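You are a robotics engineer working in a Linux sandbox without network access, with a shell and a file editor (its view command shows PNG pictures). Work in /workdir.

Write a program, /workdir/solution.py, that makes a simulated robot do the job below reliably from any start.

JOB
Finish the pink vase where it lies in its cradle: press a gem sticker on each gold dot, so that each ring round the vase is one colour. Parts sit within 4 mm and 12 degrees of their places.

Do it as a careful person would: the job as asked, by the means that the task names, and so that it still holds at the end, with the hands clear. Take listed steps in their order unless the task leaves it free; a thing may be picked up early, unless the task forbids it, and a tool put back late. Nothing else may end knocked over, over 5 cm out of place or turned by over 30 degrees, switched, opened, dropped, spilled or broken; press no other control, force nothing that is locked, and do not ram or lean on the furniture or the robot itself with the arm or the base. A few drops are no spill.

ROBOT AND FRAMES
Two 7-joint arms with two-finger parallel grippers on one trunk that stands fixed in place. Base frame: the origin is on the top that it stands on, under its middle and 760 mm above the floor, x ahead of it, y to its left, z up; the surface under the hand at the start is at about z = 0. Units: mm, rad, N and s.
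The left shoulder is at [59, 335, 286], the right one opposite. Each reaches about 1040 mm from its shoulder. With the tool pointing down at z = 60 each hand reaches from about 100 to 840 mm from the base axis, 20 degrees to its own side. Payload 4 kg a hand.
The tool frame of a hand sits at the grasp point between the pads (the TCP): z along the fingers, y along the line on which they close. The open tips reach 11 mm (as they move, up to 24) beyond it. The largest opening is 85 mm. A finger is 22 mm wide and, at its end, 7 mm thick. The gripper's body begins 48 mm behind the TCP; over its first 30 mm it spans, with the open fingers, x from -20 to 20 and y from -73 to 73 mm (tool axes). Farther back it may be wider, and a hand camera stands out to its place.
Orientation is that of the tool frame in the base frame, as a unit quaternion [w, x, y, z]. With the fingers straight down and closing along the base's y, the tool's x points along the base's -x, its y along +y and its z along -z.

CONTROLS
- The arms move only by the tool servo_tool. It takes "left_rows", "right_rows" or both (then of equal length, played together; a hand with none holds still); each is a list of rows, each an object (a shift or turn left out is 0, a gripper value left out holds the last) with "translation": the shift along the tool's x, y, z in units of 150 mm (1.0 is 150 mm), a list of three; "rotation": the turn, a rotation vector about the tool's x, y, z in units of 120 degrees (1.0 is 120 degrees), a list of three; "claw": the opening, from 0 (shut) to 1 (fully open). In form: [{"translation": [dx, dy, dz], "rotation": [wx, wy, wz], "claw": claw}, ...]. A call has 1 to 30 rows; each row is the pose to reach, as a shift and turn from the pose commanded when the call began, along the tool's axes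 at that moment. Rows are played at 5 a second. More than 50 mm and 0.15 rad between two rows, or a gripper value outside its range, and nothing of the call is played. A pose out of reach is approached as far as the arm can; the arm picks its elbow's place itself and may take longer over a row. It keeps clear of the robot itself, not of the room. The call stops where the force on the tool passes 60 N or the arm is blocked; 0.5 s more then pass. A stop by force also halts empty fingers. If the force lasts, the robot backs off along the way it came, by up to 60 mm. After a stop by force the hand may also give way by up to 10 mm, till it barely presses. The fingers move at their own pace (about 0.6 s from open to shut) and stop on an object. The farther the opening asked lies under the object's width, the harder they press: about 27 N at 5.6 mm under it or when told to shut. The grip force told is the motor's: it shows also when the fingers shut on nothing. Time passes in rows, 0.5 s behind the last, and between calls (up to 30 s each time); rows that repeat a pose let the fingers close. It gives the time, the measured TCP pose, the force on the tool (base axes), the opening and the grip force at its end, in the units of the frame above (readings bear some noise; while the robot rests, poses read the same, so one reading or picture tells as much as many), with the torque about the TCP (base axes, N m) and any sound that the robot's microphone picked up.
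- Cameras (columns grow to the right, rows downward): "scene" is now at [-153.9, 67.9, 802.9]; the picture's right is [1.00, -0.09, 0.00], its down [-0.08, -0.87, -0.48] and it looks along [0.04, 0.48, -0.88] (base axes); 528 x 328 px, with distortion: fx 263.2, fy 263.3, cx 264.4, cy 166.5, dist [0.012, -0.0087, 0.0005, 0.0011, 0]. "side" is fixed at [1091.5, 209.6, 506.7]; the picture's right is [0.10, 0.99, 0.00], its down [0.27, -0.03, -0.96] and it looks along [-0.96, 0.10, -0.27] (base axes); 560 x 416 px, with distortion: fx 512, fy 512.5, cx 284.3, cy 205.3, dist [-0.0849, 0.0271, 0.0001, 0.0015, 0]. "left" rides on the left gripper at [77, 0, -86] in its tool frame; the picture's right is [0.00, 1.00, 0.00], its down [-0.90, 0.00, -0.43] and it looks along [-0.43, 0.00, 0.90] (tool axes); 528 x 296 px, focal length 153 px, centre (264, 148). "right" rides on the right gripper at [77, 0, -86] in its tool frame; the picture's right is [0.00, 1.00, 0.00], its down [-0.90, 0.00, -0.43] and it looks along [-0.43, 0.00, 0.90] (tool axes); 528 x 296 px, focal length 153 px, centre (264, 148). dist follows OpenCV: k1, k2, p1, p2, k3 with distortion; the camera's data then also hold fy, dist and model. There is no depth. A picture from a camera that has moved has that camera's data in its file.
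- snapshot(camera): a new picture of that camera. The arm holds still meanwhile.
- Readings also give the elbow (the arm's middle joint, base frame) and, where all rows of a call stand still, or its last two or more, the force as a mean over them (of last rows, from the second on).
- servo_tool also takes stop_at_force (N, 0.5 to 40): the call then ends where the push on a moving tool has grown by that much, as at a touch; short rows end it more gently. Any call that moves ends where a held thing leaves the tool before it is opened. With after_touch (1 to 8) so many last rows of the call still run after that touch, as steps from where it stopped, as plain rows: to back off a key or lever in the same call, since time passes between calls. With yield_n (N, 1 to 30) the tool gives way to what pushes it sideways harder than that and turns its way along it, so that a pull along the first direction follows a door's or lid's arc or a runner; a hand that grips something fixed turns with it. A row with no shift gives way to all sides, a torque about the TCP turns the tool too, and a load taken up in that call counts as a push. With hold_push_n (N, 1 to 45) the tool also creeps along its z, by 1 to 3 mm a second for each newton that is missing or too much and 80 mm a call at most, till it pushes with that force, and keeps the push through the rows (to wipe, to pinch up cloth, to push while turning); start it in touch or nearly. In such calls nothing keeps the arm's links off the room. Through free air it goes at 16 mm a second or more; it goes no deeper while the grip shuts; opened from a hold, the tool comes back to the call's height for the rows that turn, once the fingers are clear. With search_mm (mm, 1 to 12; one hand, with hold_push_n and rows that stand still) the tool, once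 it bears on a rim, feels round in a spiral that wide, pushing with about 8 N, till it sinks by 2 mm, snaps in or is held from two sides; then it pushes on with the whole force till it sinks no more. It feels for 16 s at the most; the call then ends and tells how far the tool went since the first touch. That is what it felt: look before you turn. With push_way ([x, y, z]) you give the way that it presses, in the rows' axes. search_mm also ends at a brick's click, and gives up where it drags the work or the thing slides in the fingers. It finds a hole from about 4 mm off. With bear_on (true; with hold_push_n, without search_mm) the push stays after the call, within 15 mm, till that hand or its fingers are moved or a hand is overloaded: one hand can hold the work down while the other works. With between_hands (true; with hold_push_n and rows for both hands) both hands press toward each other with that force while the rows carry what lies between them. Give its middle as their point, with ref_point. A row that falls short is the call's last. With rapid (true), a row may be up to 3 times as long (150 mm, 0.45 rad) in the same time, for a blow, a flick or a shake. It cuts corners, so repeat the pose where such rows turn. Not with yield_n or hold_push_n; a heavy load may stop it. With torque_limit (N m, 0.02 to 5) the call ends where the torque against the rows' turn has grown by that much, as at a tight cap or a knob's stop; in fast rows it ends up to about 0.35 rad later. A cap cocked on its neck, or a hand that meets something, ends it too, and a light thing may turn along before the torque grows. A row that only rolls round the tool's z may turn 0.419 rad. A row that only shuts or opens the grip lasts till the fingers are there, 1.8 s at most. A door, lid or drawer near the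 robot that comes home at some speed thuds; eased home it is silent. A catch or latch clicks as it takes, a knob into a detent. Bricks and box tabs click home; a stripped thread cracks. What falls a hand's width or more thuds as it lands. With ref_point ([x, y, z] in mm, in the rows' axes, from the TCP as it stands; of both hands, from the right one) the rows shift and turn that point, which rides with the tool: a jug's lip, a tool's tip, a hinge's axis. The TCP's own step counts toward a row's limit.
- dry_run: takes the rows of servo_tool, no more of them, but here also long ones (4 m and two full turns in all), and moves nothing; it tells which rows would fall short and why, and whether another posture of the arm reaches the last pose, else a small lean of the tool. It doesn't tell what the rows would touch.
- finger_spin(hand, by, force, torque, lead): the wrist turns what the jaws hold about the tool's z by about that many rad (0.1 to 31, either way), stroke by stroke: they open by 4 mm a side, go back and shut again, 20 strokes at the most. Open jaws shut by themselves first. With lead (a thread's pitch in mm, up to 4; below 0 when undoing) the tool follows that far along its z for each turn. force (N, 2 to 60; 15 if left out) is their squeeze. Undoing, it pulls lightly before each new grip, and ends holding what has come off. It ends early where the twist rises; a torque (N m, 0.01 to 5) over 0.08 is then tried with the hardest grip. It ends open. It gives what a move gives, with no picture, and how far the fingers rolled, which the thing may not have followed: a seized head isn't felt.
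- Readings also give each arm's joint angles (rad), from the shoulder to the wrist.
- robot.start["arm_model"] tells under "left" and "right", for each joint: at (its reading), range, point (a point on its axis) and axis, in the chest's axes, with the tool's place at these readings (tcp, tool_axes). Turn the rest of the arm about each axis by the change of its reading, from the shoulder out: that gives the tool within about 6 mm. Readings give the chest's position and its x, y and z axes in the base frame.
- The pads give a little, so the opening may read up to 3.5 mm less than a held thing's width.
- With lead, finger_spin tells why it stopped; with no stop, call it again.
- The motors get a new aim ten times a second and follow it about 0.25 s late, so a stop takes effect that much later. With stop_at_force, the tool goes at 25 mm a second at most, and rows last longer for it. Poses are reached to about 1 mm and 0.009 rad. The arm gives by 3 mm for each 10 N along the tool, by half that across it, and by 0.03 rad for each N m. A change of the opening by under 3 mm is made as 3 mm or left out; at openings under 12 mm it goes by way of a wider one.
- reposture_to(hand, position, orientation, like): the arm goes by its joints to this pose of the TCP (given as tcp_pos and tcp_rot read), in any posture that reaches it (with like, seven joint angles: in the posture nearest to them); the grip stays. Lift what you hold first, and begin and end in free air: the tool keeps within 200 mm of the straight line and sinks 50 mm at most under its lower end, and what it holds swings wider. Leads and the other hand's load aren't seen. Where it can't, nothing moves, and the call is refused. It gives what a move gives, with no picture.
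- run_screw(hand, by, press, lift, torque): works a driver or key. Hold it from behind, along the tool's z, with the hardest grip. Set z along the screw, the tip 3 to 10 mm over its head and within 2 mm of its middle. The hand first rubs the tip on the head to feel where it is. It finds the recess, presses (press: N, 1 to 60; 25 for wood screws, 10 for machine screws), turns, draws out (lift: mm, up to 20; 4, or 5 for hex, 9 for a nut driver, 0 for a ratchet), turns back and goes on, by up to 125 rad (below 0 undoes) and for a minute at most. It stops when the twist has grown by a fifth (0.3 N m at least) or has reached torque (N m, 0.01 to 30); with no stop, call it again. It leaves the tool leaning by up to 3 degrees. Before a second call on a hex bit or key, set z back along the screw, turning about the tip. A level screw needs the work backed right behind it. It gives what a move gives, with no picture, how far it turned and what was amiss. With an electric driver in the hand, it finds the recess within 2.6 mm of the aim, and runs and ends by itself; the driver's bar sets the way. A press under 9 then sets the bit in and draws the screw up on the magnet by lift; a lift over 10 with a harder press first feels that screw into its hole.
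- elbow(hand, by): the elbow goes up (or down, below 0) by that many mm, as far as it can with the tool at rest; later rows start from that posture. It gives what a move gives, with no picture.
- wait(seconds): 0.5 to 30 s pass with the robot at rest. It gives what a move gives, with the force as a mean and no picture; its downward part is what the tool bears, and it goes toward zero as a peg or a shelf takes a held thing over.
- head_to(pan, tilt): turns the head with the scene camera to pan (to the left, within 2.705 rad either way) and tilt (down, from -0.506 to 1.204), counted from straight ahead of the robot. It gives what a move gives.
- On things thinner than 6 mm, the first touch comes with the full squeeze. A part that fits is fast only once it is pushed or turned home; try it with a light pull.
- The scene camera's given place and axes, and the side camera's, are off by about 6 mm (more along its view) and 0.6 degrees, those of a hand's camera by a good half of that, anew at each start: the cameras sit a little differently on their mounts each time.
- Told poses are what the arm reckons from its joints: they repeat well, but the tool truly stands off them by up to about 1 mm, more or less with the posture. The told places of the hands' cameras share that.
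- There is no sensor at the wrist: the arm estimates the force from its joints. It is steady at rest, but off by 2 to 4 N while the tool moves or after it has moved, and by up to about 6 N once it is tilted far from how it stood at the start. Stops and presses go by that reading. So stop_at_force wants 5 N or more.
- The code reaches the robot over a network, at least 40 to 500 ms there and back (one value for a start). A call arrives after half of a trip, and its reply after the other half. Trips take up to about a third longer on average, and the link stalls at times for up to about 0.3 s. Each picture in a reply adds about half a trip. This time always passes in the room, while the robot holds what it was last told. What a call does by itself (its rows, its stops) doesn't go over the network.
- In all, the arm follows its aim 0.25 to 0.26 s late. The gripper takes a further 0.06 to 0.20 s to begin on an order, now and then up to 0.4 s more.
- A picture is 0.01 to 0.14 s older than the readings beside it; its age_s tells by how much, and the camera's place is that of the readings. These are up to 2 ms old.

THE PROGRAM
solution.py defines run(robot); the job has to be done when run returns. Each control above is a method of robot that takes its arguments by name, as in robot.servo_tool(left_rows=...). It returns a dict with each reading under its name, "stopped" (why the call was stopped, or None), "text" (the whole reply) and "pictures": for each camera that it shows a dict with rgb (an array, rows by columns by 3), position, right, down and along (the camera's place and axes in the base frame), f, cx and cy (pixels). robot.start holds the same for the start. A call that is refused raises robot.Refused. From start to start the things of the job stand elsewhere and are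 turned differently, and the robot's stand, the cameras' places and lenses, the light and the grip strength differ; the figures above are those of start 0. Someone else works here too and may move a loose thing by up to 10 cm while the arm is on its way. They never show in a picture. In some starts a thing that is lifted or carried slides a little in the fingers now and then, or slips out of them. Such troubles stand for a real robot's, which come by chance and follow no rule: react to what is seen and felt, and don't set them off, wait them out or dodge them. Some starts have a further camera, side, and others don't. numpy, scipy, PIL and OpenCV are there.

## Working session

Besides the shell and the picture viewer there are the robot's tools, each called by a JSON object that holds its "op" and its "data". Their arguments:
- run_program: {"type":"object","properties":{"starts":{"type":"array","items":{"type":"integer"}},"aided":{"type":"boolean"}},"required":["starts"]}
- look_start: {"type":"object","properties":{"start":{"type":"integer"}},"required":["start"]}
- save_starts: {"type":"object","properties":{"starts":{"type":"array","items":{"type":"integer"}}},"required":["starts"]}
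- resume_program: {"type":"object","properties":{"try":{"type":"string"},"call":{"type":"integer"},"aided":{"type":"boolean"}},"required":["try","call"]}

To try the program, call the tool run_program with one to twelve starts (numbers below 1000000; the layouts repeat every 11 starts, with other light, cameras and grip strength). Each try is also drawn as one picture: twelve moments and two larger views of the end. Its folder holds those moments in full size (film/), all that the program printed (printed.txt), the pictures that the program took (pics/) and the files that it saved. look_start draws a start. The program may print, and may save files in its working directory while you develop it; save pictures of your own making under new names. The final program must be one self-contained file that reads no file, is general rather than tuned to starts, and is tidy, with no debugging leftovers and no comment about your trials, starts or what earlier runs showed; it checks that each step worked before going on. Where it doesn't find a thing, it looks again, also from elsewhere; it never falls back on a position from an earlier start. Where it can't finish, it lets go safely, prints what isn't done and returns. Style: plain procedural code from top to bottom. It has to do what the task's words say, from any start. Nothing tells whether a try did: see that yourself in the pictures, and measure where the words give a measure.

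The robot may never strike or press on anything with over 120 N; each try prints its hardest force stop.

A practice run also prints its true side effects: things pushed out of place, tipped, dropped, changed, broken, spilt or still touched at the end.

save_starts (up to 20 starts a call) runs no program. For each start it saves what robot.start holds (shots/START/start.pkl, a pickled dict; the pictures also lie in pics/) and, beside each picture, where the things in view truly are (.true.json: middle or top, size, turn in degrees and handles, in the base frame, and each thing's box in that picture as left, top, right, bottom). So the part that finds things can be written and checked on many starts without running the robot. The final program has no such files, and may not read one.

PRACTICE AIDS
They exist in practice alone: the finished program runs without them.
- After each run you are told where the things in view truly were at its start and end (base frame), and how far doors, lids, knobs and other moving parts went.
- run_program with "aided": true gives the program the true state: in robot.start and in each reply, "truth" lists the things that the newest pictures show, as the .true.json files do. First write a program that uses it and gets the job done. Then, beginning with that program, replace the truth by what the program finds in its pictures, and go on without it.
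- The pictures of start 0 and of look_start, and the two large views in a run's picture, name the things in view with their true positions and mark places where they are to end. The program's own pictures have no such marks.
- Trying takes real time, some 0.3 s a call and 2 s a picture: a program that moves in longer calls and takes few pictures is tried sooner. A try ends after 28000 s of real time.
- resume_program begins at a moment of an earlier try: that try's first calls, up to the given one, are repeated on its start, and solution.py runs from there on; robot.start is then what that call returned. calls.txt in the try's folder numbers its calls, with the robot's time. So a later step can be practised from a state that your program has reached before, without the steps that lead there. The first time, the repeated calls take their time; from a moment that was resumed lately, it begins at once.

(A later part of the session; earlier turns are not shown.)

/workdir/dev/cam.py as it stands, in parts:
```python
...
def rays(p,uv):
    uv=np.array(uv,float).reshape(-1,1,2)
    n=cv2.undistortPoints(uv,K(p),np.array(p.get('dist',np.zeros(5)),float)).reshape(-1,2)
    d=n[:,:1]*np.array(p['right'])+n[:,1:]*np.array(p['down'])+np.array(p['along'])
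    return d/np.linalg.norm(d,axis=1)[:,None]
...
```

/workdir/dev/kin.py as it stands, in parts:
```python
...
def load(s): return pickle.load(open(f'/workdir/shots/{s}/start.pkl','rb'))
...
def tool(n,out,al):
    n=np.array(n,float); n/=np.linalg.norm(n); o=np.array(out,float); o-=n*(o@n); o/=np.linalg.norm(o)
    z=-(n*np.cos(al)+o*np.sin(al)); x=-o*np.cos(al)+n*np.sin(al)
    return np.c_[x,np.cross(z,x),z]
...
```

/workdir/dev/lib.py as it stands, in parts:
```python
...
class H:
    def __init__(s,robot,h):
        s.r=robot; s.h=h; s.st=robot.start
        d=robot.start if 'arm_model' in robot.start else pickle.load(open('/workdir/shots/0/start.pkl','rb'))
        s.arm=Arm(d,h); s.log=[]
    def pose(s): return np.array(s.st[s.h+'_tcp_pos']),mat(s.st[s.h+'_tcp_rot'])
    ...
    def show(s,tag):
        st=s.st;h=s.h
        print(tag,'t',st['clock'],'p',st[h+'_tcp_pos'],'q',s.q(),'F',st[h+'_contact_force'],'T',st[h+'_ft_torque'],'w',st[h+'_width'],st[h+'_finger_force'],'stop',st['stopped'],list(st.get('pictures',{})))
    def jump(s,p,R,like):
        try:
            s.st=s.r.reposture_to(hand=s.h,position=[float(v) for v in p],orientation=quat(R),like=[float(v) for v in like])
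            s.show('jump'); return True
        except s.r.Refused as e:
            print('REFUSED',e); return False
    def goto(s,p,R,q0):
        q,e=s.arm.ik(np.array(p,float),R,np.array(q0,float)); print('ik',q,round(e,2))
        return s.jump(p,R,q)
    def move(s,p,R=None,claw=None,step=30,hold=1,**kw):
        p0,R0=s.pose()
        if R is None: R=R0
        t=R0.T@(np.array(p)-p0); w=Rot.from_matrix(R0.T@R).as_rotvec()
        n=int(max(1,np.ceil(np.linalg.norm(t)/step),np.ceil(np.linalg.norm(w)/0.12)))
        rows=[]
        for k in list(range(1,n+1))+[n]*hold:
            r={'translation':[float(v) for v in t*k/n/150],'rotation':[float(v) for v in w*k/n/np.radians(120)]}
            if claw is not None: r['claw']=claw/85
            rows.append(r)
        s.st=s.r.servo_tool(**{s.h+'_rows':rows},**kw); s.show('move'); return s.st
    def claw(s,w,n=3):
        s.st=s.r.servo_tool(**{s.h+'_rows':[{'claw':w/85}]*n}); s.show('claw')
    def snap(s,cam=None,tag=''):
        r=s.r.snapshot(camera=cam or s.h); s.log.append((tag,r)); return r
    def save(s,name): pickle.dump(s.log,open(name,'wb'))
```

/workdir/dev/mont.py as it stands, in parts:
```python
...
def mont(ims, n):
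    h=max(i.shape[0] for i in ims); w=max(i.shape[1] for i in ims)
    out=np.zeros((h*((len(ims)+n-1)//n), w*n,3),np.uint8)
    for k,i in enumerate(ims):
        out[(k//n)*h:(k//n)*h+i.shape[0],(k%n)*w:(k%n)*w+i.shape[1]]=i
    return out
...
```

View /workdir/dev/z.png

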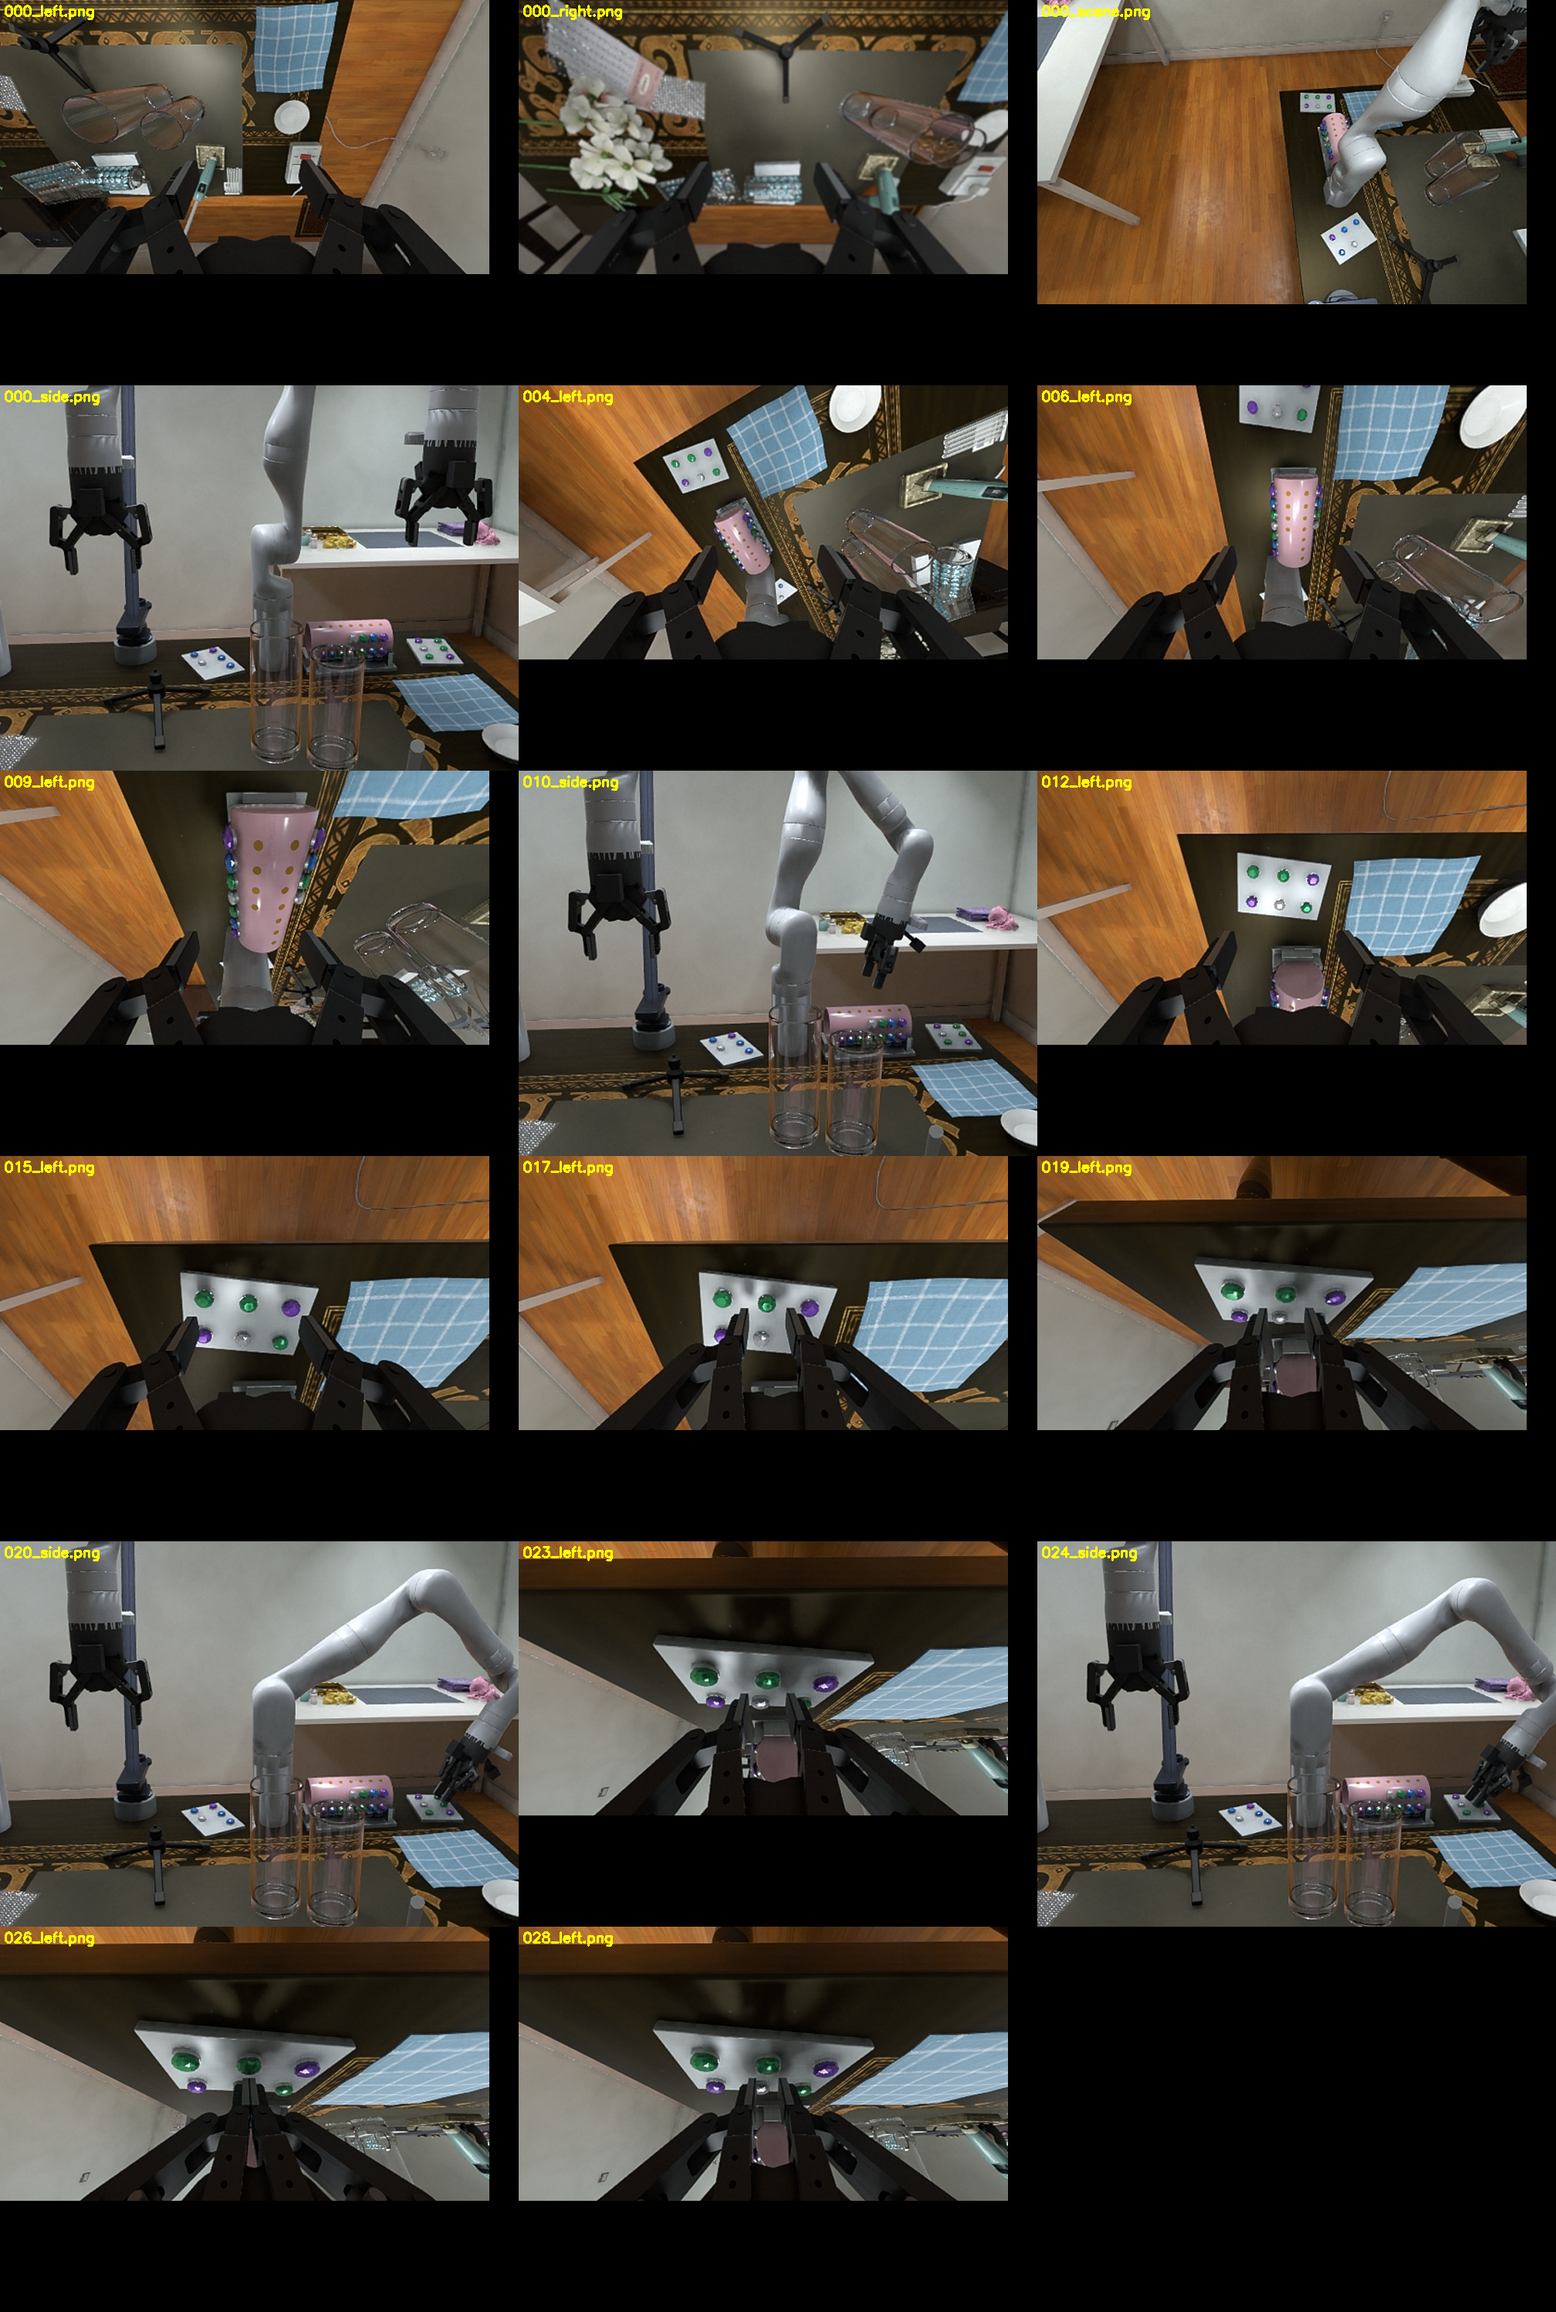

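```bash
cd /workdir; cat > dev/crop.py <<'E'
import sys,cv2,numpy as np
from mont import mont
# crop.py scale ncols file:x0,y0,x1,y1 ...
sc=float(sys.argv[1]); n=int(sys.argv[2]); ims=[]
for a in sys.argv[3:]:
    f,b=a.split(':'); b=[int(v) for v in b.split(',')]
    im=cv2.imread(f)[b[1]:b[3],b[0]:b[2]]
    ims.append(cv2.resize(im,None,fx=sc,fy=sc,interpolation=cv2.INTER_CUBIC))
cv2.imwrite('/workdir/dev/z.png',mont(ims,n))
E
P=runs/003_start0/pics; python3 dev/crop.py 5 1 $P/028_left.png:160,115,370,200 $P/015_left.png:170,105,380,205
```

```text
(no output)
```

View /workdir/dev/z.png

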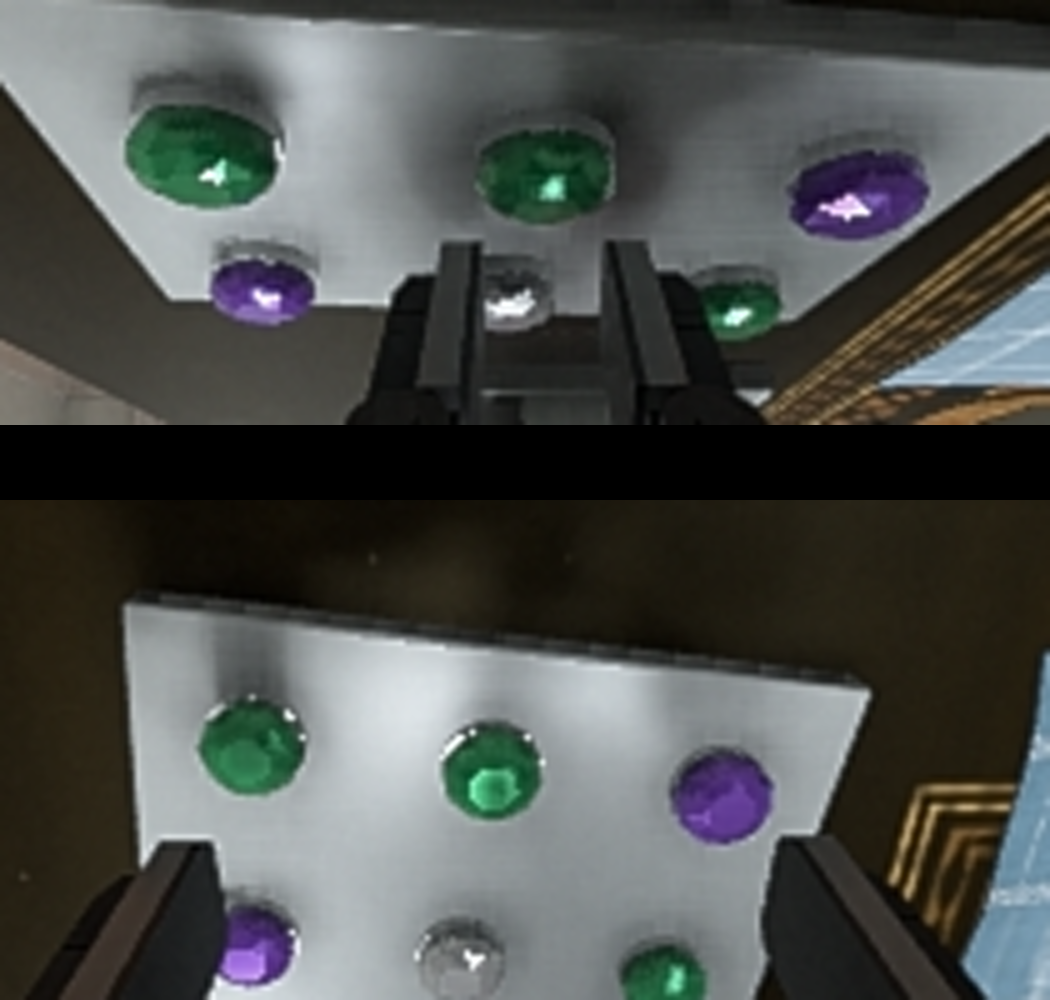

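```bash
cd /workdir; cat > dev/t.py <<'E'
import pickle; from cam import *
np.set_printoptions(precision=1,suppress=True)
log=pickle.load(open('runs/003_start0/log.pkl','rb'))
P=[r['pictures'].get('left') for t,r in log]
def dots(p):
    im=p['rgb'].astype(float); R,G,B=im[...,0],im[...,1],im[...,2]
    pink=((R>1.15*G)&(B>0.9*G)&(R>80)&(B<1.25*G)).astype(np.uint8)
    n,l,st,c=cv2.connectedComponentsWithStats(pink); k=1+np.argmax(st[1:,4])
    hull=cv2.convexHull(np.argwhere(l==k)[:,::-1].astype(np.int32)); m=np.zeros_like(pink); cv2.fillConvexPoly(m,hull,1); m=cv2.erode(m,np.ones((3,3)))
    g=((G-B)/(G+B+1)>0.1)&(m>0)&(R>G)
    n,l,st,c=cv2.connectedComponentsWithStats(g.astype(np.uint8))
    return [c[i] for i in range(1,n) if st[i,4]>5]
for i in (1,2):
    p=P[i]; D=dots(p)
    for uv in D:
        d=rays(p,uv)[0]; o=p['position']; 
        best=None
        for R in (45,50):
            oo=(o-[85,505,60])[[0,2]]; dd=d[[0,2]]; a=dd@dd;b=oo@dd;c=oo@oo-R*R
            if b*b-a*c<0: continue
            t=(-b-np.sqrt(b*b-a*c))/a; X=o+t*d
            print(uv,R,X,round(np.degrees(np.arctan2(X[0]-85,X[2]-60)),1),end=' | ')
        print()
E
python3 dev/t.py
cat > solution.py <<'E'
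import sys; sys.path.insert(0,'/workdir/dev')
from lib import *
def run(robot):
    L=H(robot,'left'); Rr=H(robot,'right')
    d=np.radians
    L.goto([200,620,330],tool([0,0,1],[-.45,-1,0],0),[-1.1,.2,0,1.6,0,1.3,0])
    r=L.snap()
    for t in r['truth']: print(t) if 'gem' not in t['name'] else None
    print([t for t in r['truth'] if 'gem' in t['name']][:2])
E
```

```text
[270.4 116.2] 45 [ 71.8 577.8 103. ] -17.0 | [270.4 116.2] 50 [ 71.6 579.1 108.2] -15.5 | 
[290.4 116.1] 45 [104.4 577.3 100.6] 25.6 | [290.4 116.1] 50 [103.4 578.7 106.5] 21.6 | 
[270.1 130.5] 45 [ 71.9 553.8 103. ] -17.0 | [270.1 130.5] 50 [ 71.6 555.6 108.2] -15.5 | 
[289.6 130.2] 45 [104.9 553.3 100.3] 26.3 | [289.6 130.2] 50 [103.9 555.3 106.3] 22.2 | 
[270.2 143.4] 45 [ 72.4 530.4 103.2] -16.3 | [270.2 143.4] 50 [ 72.1 532.6 108.3] -14.9 | 
[288.6 143.2] 45 [104.8 529.3 100.4] 26.1 | [288.6 143.2] 50 [103.7 531.9 106.4] 22.0 | 
[269.9 155.3] 45 [ 72.2 506.8 103.2] -16.5 | [269.9 155.3] 50 [ 72.  509.5 108.3] -15.1 | 
[288. 155.] 45 [105.4 505.7 100.1] 26.9 | [288. 155.] 50 [104.3 508.9 106.1] 22.7 | 
[287.1 166.1] 45 [105.3 481.9 100.2] 26.8 | [287.1 166.1] 50 [104.2 485.7 106.2] 22.6 | 
[286.  176.7] 45 [104.6 457.8 100.5] 25.8 | [286.  176.7] 50 [103.5 462.2 106.4] 21.7 | 
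[285.8 186.2] 45 [105.8 434.1  99.9] 27.5 | [285.8 186.2] 50 [104.7 439.1 106. ] 23.2 | 
[278.5  80.4] 45 [ 72.3 577.8 103.2] -16.4 | [278.5  80.4] 50 [ 71.8 579.3 108.2] -15.3 | 
[318.1  80. ] 45 [105.2 577.2 100.2] 26.7 | [318.1  80. ] 50 [103.1 579.1 106.6] 21.2 | 
[276.9 107.2] 45 [ 72.3 554.5 103.2] -16.4 | [276.9 107.2] 50 [ 71.8 556.9 108.2] -15.3 | 
[312.1 107.2] 45 [105.2 553.2 100.2] 26.7 | [312.1 107.2] 50 [103.1 556.2 106.6] 21.2 | 
[275.6 129. ] 45 [ 72.2 531.1 103.1] -16.5 | [275.6 129. ] 50 [ 71.8 534.4 108.2] -15.4 | 
[307.3 128.9] 45 [105.2 529.3 100.2] 26.6 | [307.3 128.9] 50 [103.  533.5 106.6] 21.1 | 
[274.5 146.9] 45 [ 72.2 507.5 103.1] -16.6 | [274.5 146.9] 50 [ 71.7 511.8 108.2] -15.4 | 
[303.7 146.7] 45 [105.5 505.4 100.1] 27.1 | [303.7 146.7] 50 [103.3 510.8 106.5] 21.5 | 
[300.4 161.6] 45 [105.5 481.3 100. ] 27.1 | [300.4 161.6] 50 [103.3 487.9 106.5] 21.5 | 
[297.8 174.3] 45 [105.8 457.2  99.9] 27.5 | [297.8 174.3] 50 [103.6 465.  106.4] 21.8 | 
[295.5 185. ] 45 [105.9 433.5  99.9] 27.7 | [295.5 185. ] 50 [103.7 442.4 106.4] 21.9 | 
```

{"op": "run_program", "data": {"starts": [0], "aided": true}}

```text
start 0: the program ran to its end; ended at 8 s after 2 calls; force stops 0; side effects: none; picture: runs/004_start0/film.png
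truly, at the start (base frame, mm): gem sticker middle [5.0, 717.0, 14.0], turned -98.0 degrees; gem sticker middle [54.0, 210.0, 14.0], turned -65.0 degrees; gem sticker middle [12.0, 766.0, 14.0], turned -98.0 degrees; gem sticker middle [75.0, 164.0, 14.0], turned -65.0 degrees; gem sticker middle [98.0, 704.0, 14.0], turned -98.0 degrees; gem sticker middle [97.0, 229.0, 14.0], turned -65.0 degrees; gem sticker middle [105.0, 754.0, 14.0], turned -98.0 degrees; gem sticker middle [11.0, 190.0, 14.0], turned -65.0 degrees; gem sticker middle [32.0, 144.0, 14.0], turned -65.0 degrees; gem sticker middle [58.0, 760.0, 14.0], turned -98.0 degrees; gem sticker middle [52.0, 710.0, 14.0], turned -98.0 degrees; table tripod middle [264.0, 84.0, 67.0], turned 8.0 degrees; tripod leg middle [336.0, 94.0, 26.0], turned to -0.0 degrees (shut 0.0, open 62.0); tripod leg middle [237.0, 18.0, 26.0], turned to -0.0 degrees (shut 0.0, open 62.0); medium vase middle [429.0, 388.0, 96.0], turned -90.0 degrees; tripod leg middle [221.0, 141.0, 26.0], turned to -0.0 degrees (shut 0.0, open 62.0)
truly, at the end (base frame, mm): gem sticker middle [5.0, 717.0, 14.0], turned -98.0 degrees; gem sticker middle [54.0, 210.0, 14.0], turned -65.0 degrees; gem sticker middle [12.0, 766.0, 14.0], turned -98.0 degrees; gem sticker middle [75.0, 164.0, 14.0], turned -65.0 degrees; gem sticker middle [98.0, 704.0, 14.0], turned -98.0 degrees; gem sticker middle [97.0, 229.0, 14.0], turned -65.0 degrees; gem sticker middle [105.0, 754.0, 14.0], turned -98.0 degrees; gem sticker middle [11.0, 190.0, 14.0], turned -65.0 degrees; gem sticker middle [32.0, 144.0, 14.0], turned -65.0 degrees; gem sticker middle [58.0, 760.0, 14.0], turned -98.0 degrees; gem sticker middle [52.0, 710.0, 14.0], turned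 -98.0 degrees; table tripod middle [264.0, 84.0, 67.0], turned 8.0 degrees; tripod leg middle [336.0, 94.0, 26.0], turned to -0.0 degrees (shut 0.0, open 62.0); pink vase middle [85.0, 505.0, 60.0], turned -90.0 degrees; tripod leg middle [237.0, 18.0, 26.0], turned to -0.0 degrees (shut 0.0, open 62.0); polishing cloth middle [278.0, 683.0, 1.0], its own corners [[171.0, 780.0, 1.0], [179.0, 582.0, 1.0], [378.0, 590.0, 1.0], [370.0, 787.0, 1.0]], 100% lying open
truly, parts that move: tripod leg turns from 0 (shut) to 62 (open) degrees: -0 at the start, -0 to -0 on the way, -0 at the end; tripod leg turns from 0 (shut) to 62 (open) degrees: -0 at the start, -0 to -0 on the way, -0 at the end; tripod leg turns from 0 (shut) to 62 (open) degrees: -0 at the start, -0 to -0 on the way, -0 at the end
ik [-1.12  0.04  0.01  1.75 -0.    1.36 -0.02] 0.0
jump t 7.9 p [199.7, 620.5, 329.8] q [-0.98  0.03  0.15  1.75 -0.01  1.36 -0.02] F [-0.3, -0.7, 0.3] T [0.15, -0.13, 0.01] w 85.1 0.1 stop None []
{'name': 'table tripod', 'centre': [264.0, 84.0, 67.0], 'size': [34.0, 34.0, 58.0], 'yaw': 8.0, 'tilt': 0, 'foot_top_z': [38.0, 96.0]}
{'name': 'tripod leg', 'centre': [336.0, 94.0, 26.0], 'moves': 'turns', 'axis': [-0.13, 0.99, 0.0], 'pivot': [276.0, 86.0, 50.0], 'now': -0.0, 'shut_open': [0.0, 62.0]}
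{'name': 'pink vase', 'centre': [85.0, 505.0, 60.0], 'size': [190.0, 101.0, 93.0], 'yaw': -90.0, 'tilt': 0, 'foot_top_z': [13.0, 106.0]}
{'name': 'tripod leg', 'centre': [237.0, 18.0, 26.0], 'moves': 'turns', 'axis': [0.92, -0.38, 0.0], 'pivot': [260.0, 73.0, 50.0], 'now': -0.0, 'shut_open': [0.0, 62.0]}
{'name': 'polishing cloth', 'centre': [278.0, 683.0, 1.0], 'corners': [[378.0, 590.0, 1.0], [370.0, 787.0, 1.0], [171.0, 780.0, 1.0], [179.0, 582.0, 1.0]], 'top_z': 3.0, 'own_corners': [[171.0, 780.0, 1.0], [179.0, 582.0, 1.0], [378.0, 590.0, 1.0], [370.0, 787.0, 1.0]], 'lies_open': 1.0}
[{'name': 'gem sticker', 'centre': [5.0, 717.0, 14.0], 'size': [20.0, 20.0, 11.0], 'yaw': -98.0, 'tilt': 0, 'foot_top_z': [9.0, 20.0]}, {'name': 'gem sticker', 'centre': [54.0, 210.0, 14.0], 'size': [20.0, 20.0, 11.0], 'yaw': -65.0, 'tilt': 0, 'foot_top_z': [9.0, 20.0]}]
```

View /workdir/runs/004_start0/film.png

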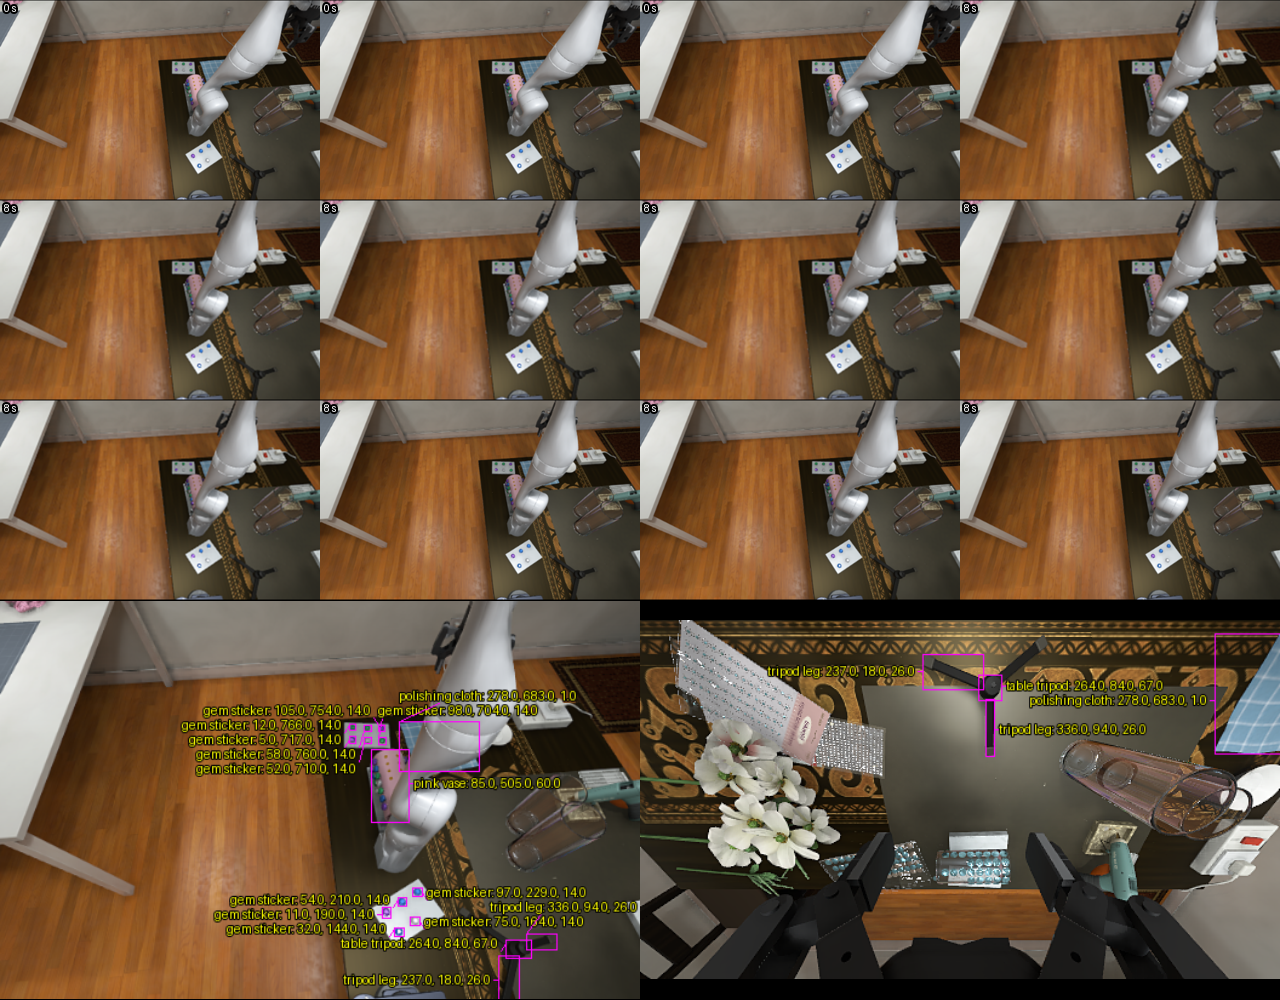

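```bash
cd /workdir; cat > solution.py <<'E'
import sys; sys.path.insert(0,'/workdir/dev')
from lib import *
def tcp_for(g,n,out,al,d=2.5,h=1.2,tip=23):
    R=tool(n,out,-al)
    n=np.array(n,float); o=np.array(out,float); o=-(o-n*(o@n)); o/=np.linalg.norm(o)
    corner=np.array(g)+o*d+n*h
    return corner-R@np.array([11,0,tip]),R
def gems(L):
    r=L.snap()
    for t in r['truth']:
        if ('gem' in t['name'] and t['centre'][2]>15) or 'vase' in t['name'] or 'tile' in t['name']: print('   ',t['name'],t['centre'],t['tilt'],t['yaw'])
def run(robot):
    L=H(robot,'left'); Rr=H(robot,'right')
    d=np.radians; q0=[-1.57,.5,0,1.6,0,1.3,0]
    L.goto([200,620,330],tool([0,0,1],[-.45,-1,0],0),[-1.1,.2,0,1.6,0,1.3,0])
    R=tool([0,0,1],[0,-1,0],0)
    L.goto([55,735,100],R,q0)
    for w,al in [(30,0),(19,0),(19,25)]:
        p,R=tcp_for([55,735,9],[0,0,1],[0,-1,0],d(al),d=6)
        L.move(p+[0,0,20],R,claw=w,hold=4); L.move(p+[0,0,3],hold=3)
        print('expected touch',p-[0,0,1.2])
        for k in range(6):
            L.move(p+[0,0,1-k],R,hold=3)
            if L.st['left_contact_force'][2]>10: break
        L.move(p+[0,0,30])
    al=d(25)
    p,R=tcp_for([58,760,9],[0,0,1],[0,-1,0],al)
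    L.move(p+[0,0,25],R,claw=30,hold=4); L.move(p+[0,0,5],R);  L.move(p,R,hold=2); L.snap()
    L.claw(0,5); L.snap()
    for k in [1,2,3,5,10,30]:
        L.move(p+[0,0,k],R,hold=3)
    gems(L); L.snap('side')
    L.move(p+[0,-40,150],R)
    n=np.array([np.sin(d(22.5)),0,np.cos(d(22.5))]); g=np.array([85,529,64])+42*n
    p,R=tcp_for(g,n,[0,-1,0],al)
    L.move(p+30*n,R,hold=3); gems(L); L.move(p+5*n,R,hold=3); gems(L)
    for k in [2,1,0,-1,-2,-3,-4]:
        L.move(p+k*n,R,hold=3); print('   Fn',np.array(L.st['left_contact_force'])@n, L.st['text'].count('sound'))
    gems(L);L.snap('side')
    for k in [0,1,2,3,4,6]:
        L.move(p+k*n,R,hold=3); print('   Fn',np.array(L.st['left_contact_force'])@n)
    gems(L)
    L.claw(30,4); L.move(p+40*n,R); gems(L)
    L.save('log.pkl')
E
```

```text
(no output)
```

{"op": "run_program", "data": {"starts": [0], "aided": true}}

```text
start 0: the program ran to its end; ended at 94 s after 64 calls; force stops 0; side effects: none; picture: runs/005_start0/film.png
truly, at the start (base frame, mm): gem sticker middle [5.0, 717.0, 14.0], turned -98.0 degrees; gem sticker middle [54.0, 210.0, 14.0], turned -65.0 degrees; gem sticker middle [12.0, 766.0, 14.0], turned -98.0 degrees; gem sticker middle [75.0, 164.0, 14.0], turned -65.0 degrees; gem sticker middle [98.0, 704.0, 14.0], turned -98.0 degrees; gem sticker middle [97.0, 229.0, 14.0], turned -65.0 degrees; gem sticker middle [105.0, 754.0, 14.0], turned -98.0 degrees; gem sticker middle [11.0, 190.0, 14.0], turned -65.0 degrees; gem sticker middle [32.0, 144.0, 14.0], turned -65.0 degrees; gem sticker middle [58.0, 760.0, 14.0], turned -98.0 degrees; gem sticker middle [52.0, 710.0, 14.0], turned -98.0 degrees; table tripod middle [264.0, 84.0, 67.0], turned 8.0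 degrees; tripod leg middle [336.0, 94.0, 26.0], turned to -0.0 degrees (shut 0.0, open 62.0); tripod leg middle [237.0, 18.0, 26.0], turned to -0.0 degrees (shut 0.0, open 62.0); medium vase middle [429.0, 388.0, 96.0], turned -90.0 degrees; tripod leg middle [221.0, 141.0, 26.0], turned to -0.0 degrees (shut 0.0, open 62.0)
truly, at the end (base frame, mm): gem sticker middle [6.0, 717.0, 14.0], turned -98.0 degrees; gem sticker middle [54.0, 210.0, 14.0], turned -65.0 degrees; gem sticker middle [12.0, 766.0, 14.0], turned -98.0 degrees; gem sticker middle [75.0, 164.0, 14.0], turned -65.0 degrees; gem sticker middle [99.0, 704.0, 14.0], turned -98.0 degrees; gem sticker middle [97.0, 229.0, 14.0], turned -65.0 degrees; gem sticker middle [106.0, 754.0, 14.0], turned -98.0 degrees; gem sticker middle [11.0, 190.0, 14.0], turned -65.0 degrees; gem sticker middle [32.0, 144.0, 14.0], turned -65.0 degrees; gem sticker middle [117.0, 523.0, 99.0], turned -87.0 degrees; gem sticker middle [52.0, 710.0, 14.0], turned -98.0 degrees; pink vase middle [85.0, 505.0, 60.0], turned -90.0 degrees; marbled cradle middle [85.0, 505.0, 22.0], turned -90.0 degrees; sticker tile middle [56.0, 735.0, 5.0], turned -98.0 degrees; polishing cloth middle [278.0, 683.0, 1.0], its own corners [[171.0, 780.0, 1.0], [179.0, 582.0, 1.0], [378.0, 590.0, 1.0], [370.0, 787.0, 1.0]], 100% lying open; table tripod middle [264.0, 84.0, 67.0], turned 8.0 degrees
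truly, parts that move: tripod leg turns from 0 (shut) to 62 (open) degrees: -0 at the start, -0 to -0 on the way, -0 at the end; tripod leg turns from 0 (shut) to 62 (open) degrees: -0 at the start, -0 to -0 on the way, -0 at the end; tripod leg turns from 0 (shut) to 62 (open) degrees: -0 at the start, -0 to -0 on the way, -0 at the end
 w 19.5 26.5 stop None []
   Fn 1.2141750116252479 0
move t 76.2 p [111.5, 531.2, 127.4] q [-1.08  0.5   0.06  2.09  0.13  1.11 -0.61] F [2.2, 0.0, 3.4] T [-0.13, -0.04, 0.01] w 19.5 26.9 stop None []
   Fn 3.9830939617415724 0
move t 77.7 p [111.5, 531.3, 127.4] q [-1.09  0.5   0.06  2.09  0.13  1.12 -0.61] F [4.9, 0.2, 9.1] T [-0.22, 0.04, 0.05] w 19.5 26.7 stop None []
   Fn 10.282452564441648 0
move t 79.2 p [111.4, 531.4, 127.3] q [-1.09  0.5   0.06  2.09  0.13  1.12 -0.61] F [7.4, -0.6, 15.0] T [-0.25, 0.06, 0.05] w 19.5 27.2 stop None []
   Fn 16.690050387170967 0
move t 80.8 p [110.8, 531.5, 126.3] q [-1.09  0.51  0.06  2.08  0.13  1.12 -0.59] F [8.4, -1.9, 23.0] T [-0.2, 0.3, -0.02] w 19.5 27.0 stop None []
   Fn 24.46377007962635 0
    gem sticker [103.0, 528.0, 108.0] 22 -98.0
    pink vase [85.0, 505.0, 60.0] 0 -90.0
    sticker tile [56.0, 735.0, 5.0] 0 -98.0
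move t 82.8 p [110.7, 531.4, 126.4] q [-1.09  0.51  0.06  2.09  0.13  1.11 -0.6 ] F [7.7, -1.3, 20.2] T [-0.26, 0.21, -0.05] w 19.5 26.7 stop None []
   Fn 21.609028985939183
move t 84.3 p [110.7, 531.3, 126.4] q [-1.09  0.51  0.06  2.09  0.13  1.11 -0.6 ] F [5.3, -0.4, 14.5] T [-0.2, 0.22, -0.06] w 19.5 26.3 stop None []
   Fn 15.424475412948633
move t 85.8 p [110.5, 531.2, 126.5] q [-1.09  0.5   0.06  2.09  0.13  1.11 -0.6 ] F [2.6, 0.5, 6.4] T [-0.19, 0.14, -0.08] w 19.5 26.6 stop None []
   Fn 6.907805932221469
move t 87.2 p [111.3, 529.9, 128.3] q [-1.09  0.5   0.06  2.09  0.12  1.12 -0.6 ] F [0.9, -1.6, -0.4] T [-0.15, 0.25, -0.31] w 19.5 26.9 stop None []
   Fn -0.025136723875933895
move t 88.8 p [112.8, 531.6, 131.0] q [-1.08  0.5   0.06  2.08  0.13  1.13 -0.6 ] F [-0.1, -1.4, -0.1] T [-0.19, -0.05, -0.29] w 19.5 26.9 stop None []
   Fn -0.13065629648763766
move t 90.2 p [113.5, 530.6, 133.1] q [-1.08  0.49  0.06  2.08  0.12  1.14 -0.6 ] F [0.5, -0.2, 0.4] T [-0.29, 0.02, -0.24] w 19.5 26.8 stop None []
   Fn 0.5608935291870596
    gem sticker [106.0, 527.0, 114.0] 22 -98.0
    pink vase [85.0, 505.0, 60.0] 0 -90.0
    sticker tile [56.0, 735.0, 5.0] 0 -98.0
claw t 92.2 p [113.6, 530.6, 133.0] q [-1.08  0.49  0.06  2.08  0.12  1.14 -0.6 ] F [0.6, -0.2, 0.6] T [-0.28, 0.03, -0.24] w 30.4 0.3 stop None []
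move t 93.5 p [127.2, 531.5, 164.5] q [-1.05  0.43  0.05  2.03  0.1   1.25 -0.61] F [-0.1, -0.6, 0.6] T [-0.31, -0.12, -0.23] w 30.4 0.0 stop None []
    gem sticker [117.0, 523.0, 99.0] 45 -87.0
    pink vase [85.0, 505.0, 60.0] 0 -90.0
    sticker tile [56.0, 735.0, 5.0] 0 -98.0
```

```bash
cd /workdir; sed -E 's/ q \[[^]]*\]//; s/ T \[[^]]*\]//; s/stop None \[\]//' runs/005_start0/printed.txt | head -75; ls runs/005_start0/pics/*.png
```

```text
ik [-1.12  0.04  0.01  1.75 -0.    1.36 -0.02] 0.0
jump t 7.8 p [200.1, 620.4, 329.7] F [-1.3, -2.1, 0.3] w 85.1 0.1 
ik [-1.59  0.51 -0.    1.94  0.    0.69  0.01] 0.0
jump t 11.1 p [55.0, 735.3, 100.0] F [-0.1, -1.3, 0.7] w 85.1 0.1 
move t 12.9 p [54.7, 729.3, 53.6] F [-0.6, -0.7, 0.2] w 29.6 0.0 
move t 14.4 p [55.7, 730.0, 35.7] F [-0.4, 0.0, 0.3] w 29.6 0.1 
expected touch [ 55. 730.  32.]
move t 15.9 p [54.6, 730.2, 33.9] F [0.0, -0.5, 1.3] w 29.6 0.1 
move t 17.4 p [54.6, 730.2, 34.0] F [-0.5, -1.1, 0.6] w 29.6 0.1 
move t 18.9 p [55.2, 730.4, 32.8] F [-2.4, 0.2, 3.3] w 29.6 0.0 
move t 20.4 p [55.5, 730.4, 32.8] F [-0.3, 1.1, 6.4] w 29.6 0.1 
move t 21.9 p [55.3, 730.4, 32.7] F [1.1, -0.6, 13.1] w 30.1 0.1 
move t 23.2 p [54.5, 728.3, 57.7] F [-0.5, -0.2, 0.3] w 29.6 0.0 
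move t 24.9 p [54.4, 730.3, 53.6] F [-1.2, -0.3, 0.8] w 18.9 0.1 
move t 26.4 p [55.6, 730.5, 36.3] F [-0.5, -0.5, 0.2] w 18.9 0.1 
expected touch [ 55. 730.  32.]
move t 27.9 p [55.0, 729.7, 33.9] F [0.6, -1.4, 0.1] w 18.9 0.0 
move t 29.4 p [55.2, 729.9, 33.2] F [-0.5, -0.8, 1.3] w 18.9 0.1 
move t 30.9 p [55.2, 729.9, 33.2] F [-1.5, -1.7, 3.7] w 18.9 0.0 
move t 32.4 p [55.1, 729.7, 33.2] F [1.6, -3.8, 8.1] w 18.9 0.0 
move t 33.9 p [55.0, 729.9, 33.2] F [0.6, -5.8, 15.1] w 19.2 0.8 
move t 35.2 p [54.7, 730.6, 57.2] F [1.0, -0.7, 1.2] w 18.9 0.1 
move t 37.5 p [54.6, 740.5, 56.2] F [0.2, -1.4, -0.1] w 18.9 0.1 
move t 39.0 p [54.8, 741.6, 38.1] F [-0.4, -0.9, 0.3] w 18.9 0.1 
expected touch [ 55.   740.75  34.49]
move t 40.5 p [55.8, 740.3, 37.2] F [0.2, -0.7, 1.2] w 18.9 0.2 
move t 42.0 p [54.4, 740.5, 35.8] F [1.3, -0.6, 1.2] w 18.9 0.0 
move t 43.5 p [54.5, 740.5, 35.7] F [1.0, -0.8, 2.4] w 18.9 0.0 
move t 45.0 p [54.9, 740.6, 35.7] F [-1.5, -3.3, 8.3] w 18.9 0.7 
move t 46.5 p [55.0, 740.5, 35.7] F [-2.0, -5.1, 14.7] w 18.9 0.5 
move t 47.5 p [55.4, 741.2, 59.2] F [0.0, -0.4, 0.2] w 18.9 0.1 
move t 49.2 p [57.8, 762.1, 60.7] F [0.7, -1.6, -0.1] w 29.6 0.2 
move t 50.3 p [58.1, 762.0, 40.8] F [0.8, -2.3, 0.2] w 29.6 0.0 
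move t 51.6 p [57.8, 763.0, 35.2] F [0.2, -0.5, 0.6] w 29.6 0.1 
claw t 53.7 p [57.9, 763.2, 35.7] F [0.6, -0.6, 2.2] w 19.5 26.8 
move t 55.5 p [58.9, 762.0, 36.9] F [-0.4, 0.2, 1.1] w 19.5 26.7 
move t 57.0 p [57.6, 762.0, 37.7] F [-0.3, -0.1, 0.2] w 19.5 27.2 
move t 58.5 p [57.6, 761.9, 37.8] F [0.4, -0.8, -0.5] w 19.5 26.9 
move t 60.0 p [58.8, 762.7, 41.1] F [0.0, -0.3, 0.1] w 19.5 26.7 
move t 61.5 p [57.3, 762.3, 45.9] F [-0.3, -0.5, 0.1] w 19.5 26.8 
move t 63.0 p [57.7, 762.5, 65.8] F [1.2, -0.8, -0.7] w 19.5 27.7 
    gem sticker [58.0, 759.0, 44.0] 0 -98.0
    sticker tile [56.0, 735.0, 5.0] 0 -98.0
    pink vase [85.0, 505.0, 60.0] 0 -90.0
move t 65.4 p [58.5, 721.6, 186.0] F [0.3, -1.0, 0.7] w 19.5 26.6 
move t 68.2 p [122.3, 531.7, 154.0] F [-0.2, -0.1, 0.2] w 19.5 27.1 
    gem sticker [114.0, 529.0, 134.0] 22 -97.0
    pink vase [85.0, 505.0, 60.0] 0 -90.0
    sticker tile [56.0, 735.0, 5.0] 0 -98.0
move t 69.9 p [113.7, 531.3, 132.5] F [0.6, -0.1, 0.0] w 19.5 27.2 
    gem sticker [106.0, 528.0, 113.0] 22 -97.0
    pink vase [85.0, 505.0, 60.0] 0 -90.0
    sticker tile [56.0, 735.0, 5.0] 0 -98.0
move t 71.7 p [111.7, 531.3, 129.5] F [-0.1, -0.5, 0.6] w 19.5 26.8 
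   Fn 0.516059376270263 0
move t 73.2 p [111.4, 531.5, 128.3] F [0.9, 0.3, 0.8] w 19.5 26.6 
   Fn 1.0835187151376102 0
move t 74.7 p [111.7, 531.5, 127.4] F [1.0, -1.0, 0.9] w 19.5 26.5 
   Fn 1.2141750116252479 0
move t 76.2 p [111.5, 531.2, 127.4] F [2.2, 0.0, 3.4] w 19.5 26.9 
   Fn 3.9830939617415724 0
move t 77.7 p [111.5, 531.3, 127.4] F [4.9, 0.2, 9.1] w 19.5 26.7 
   Fn 10.282452564441648 0
move t 79.2 p [111.4, 531.4, 127.3] F [7.4, -0.6, 15.0] w 19.5 27.2 
   Fn 16.690050387170967 0
move t 80.8 p [110.8, 531.5, 126.3] F [8.4, -1.9, 23.0] w 19.5 27.0 
   Fn 24.46377007962635 0
    gem sticker [103.0, 528.0, 108.0] 22 -98.0
    pink vase [85.0, 505.0, 60.0] 0 -90.0
    sticker tile [56.0, 735.0, 5.0] 0 -98.0
move t 82.8 p [110.7, 531.4, 126.4] F [7.7, -1.3, 20.2] w 19.5 26.7 
   Fn 21.609028985939183
move t 84.3 p [110.7, 531.3, 126.4] F [5.3, -0.4, 14.5] w 19.5 26.3 
   Fn 15.424475412948633
move t 85.8 p [110.5, 531.2, 126.5] F [2.6, 0.5, 6.4] w 19.5 26.6 
runs/005_start0/pics/000_left.png
runs/005_start0/pics/000_right.png
runs/005_start0/pics/000_scene.png
runs/005_start0/pics/000_side.png
runs/005_start0/pics/038_left.png
runs/005_start0/pics/040_left.png
runs/005_start0/pics/049_left.png
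runs/005_start0/pics/050_side.png
runs/005_start0/pics/054_left.png
runs/005_start0/pics/056_left.png
runs/005_start0/pics/066_left.png
runs/005_start0/pics/067_side.png
runs/005_start0/pics/076_left.png
runs/005_start0/pics/079_left.png
```

```bash
cd /workdir; python3 - <<'E'
s=open('dev/lib.py').read()
s=s.replace("s.log=[]","s.log=[]; s.cmd=s.pose(); s.quiet=False")
s=s.replace("s.show('jump'); return True","s.cmd=(np.array(p,float),R); s.show('jump'); return True")
s=s.replace("        p0,R0=s.pose()\n","        p0,R0=s.cmd\n")
s=s.replace("s.show('move'); return s.st","s.cmd=s.pose() if s.st['stopped'] else (np.array(p,float),R); s.show('move'); return s.st")
s=s.replace("        st=s.st;h=s.h\n","        st=s.st;h=s.h\n        if s.quiet and not st['stopped']: return\n")
s+='''
def tcp_for(g,n,out,al,d=2.5,h=1.2,tip=24):
    R=tool(n,out,-al)
    n=np.array(n,float); o=np.array(out,float); o=-(o-n*(o@n)); o/=np.linalg.norm(o)
    corner=np.array(g)+o*d+n*h
    return corner-R@np.array([11,0,tip]),R
def gems(L):
    r=L.snap()
    for t in r['truth']:
        if ('gem' in t['name'] and (t['centre'][2]>15 or t['tilt'])): print('   ',t['name'],t['centre'],t['tilt'],t['yaw'])
'''
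open('dev/lib.py','w').write(s)
E
cat > solution.py <<'E'
import sys; sys.path.insert(0,'/workdir/dev')
from lib import *
def ramp(L,p,R,n,ks,tag,lim=99):
    o=[]
    for k in ks:
        L.move(p+k*n,R,hold=2); f=np.array(L.st['left_contact_force'])@n
        o.append('%.1f:%.1f/%.1fN'%(k,(L.pose()[0]-p)@n,f))
        extra=[x for x in L.st if 'sound' in x or 'hear' in x]
        if extra: o.append(str([L.st[x] for x in extra]))
        if f>lim: break
    print(tag,' '.join(o)); return k
def run(robot):
    L=H(robot,'left'); L.quiet=True
    d=np.radians; q0=[-1.57,.5,0,1.6,0,1.3,0]; up=np.array([0,0,1.])
    L.goto([200,620,330],tool([0,0,1],[-.45,-1,0],0),[-1.1,.2,0,1.6,0,1.3,0])
    R=tool([0,0,1],[0,-1,0],0)
    L.goto([55,735,100],R,q0)
    al=d(20)
    for g,y,ph,F,mode in [([58,760,9],529,22.5,12,'pull'),([12,766,9],481,22.5,12,'push'),([98,704,9],529,-22.5,1.5,'push')]:
        p,R=tcp_for(g,[0,0,1],[0,-1,0],al,d=3,h=1.7)
        L.move(p+[0,0,150],R,claw=30);L.move(p+[0,0,25],R,hold=4); L.move(p+[0,0,5],R);  L.move(p,R,hold=2)
        L.claw(0,5); print('grip',L.st['left_width'],L.pose()[0]-p,L.st['left_contact_force'])
        if mode=='pull': ramp(L,p,R,up,np.arange(0.4,3,.4),'peel')
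        L.move(p+[0,0,20],R); L.move(p+[0,-40,150],R)
        n=np.array([np.sin(d(ph)),0,np.cos(d(ph))]); g=np.array([85,y,64])+42*n
        p,R=tcp_for(g,n,[0,-1,0],al,d=3,h=1.7)
        L.move(p+30*n,R,hold=1); L.move(p+4*n,R,hold=2)
        k=ramp(L,p,R,n,np.arange(1,-6,-.7),'press',F)
        if mode=='pull':
            robot.wait(seconds=3); gems(L)
            ramp(L,p,R,n,np.arange(k+1,4,.4),'pull'); gems(L)
            k=ramp(L,p,R,n,np.arange(1,-6,-.7),'press',F)
        L.claw(28,4); L.move(p+25*n,R); gems(L)
        if mode=='push':
            L.move(p+.5*n,R,hold=2)
            ramp(L,p+.5*n,R,R[:,1],np.arange(3,8,.5),'side'); L.move(p+.5*n,R); L.move(p+25*n,R); gems(L)
        L.move(p+[0,30,70],R)
    L.save('log.pkl')
E
```

```text
(no output)
```

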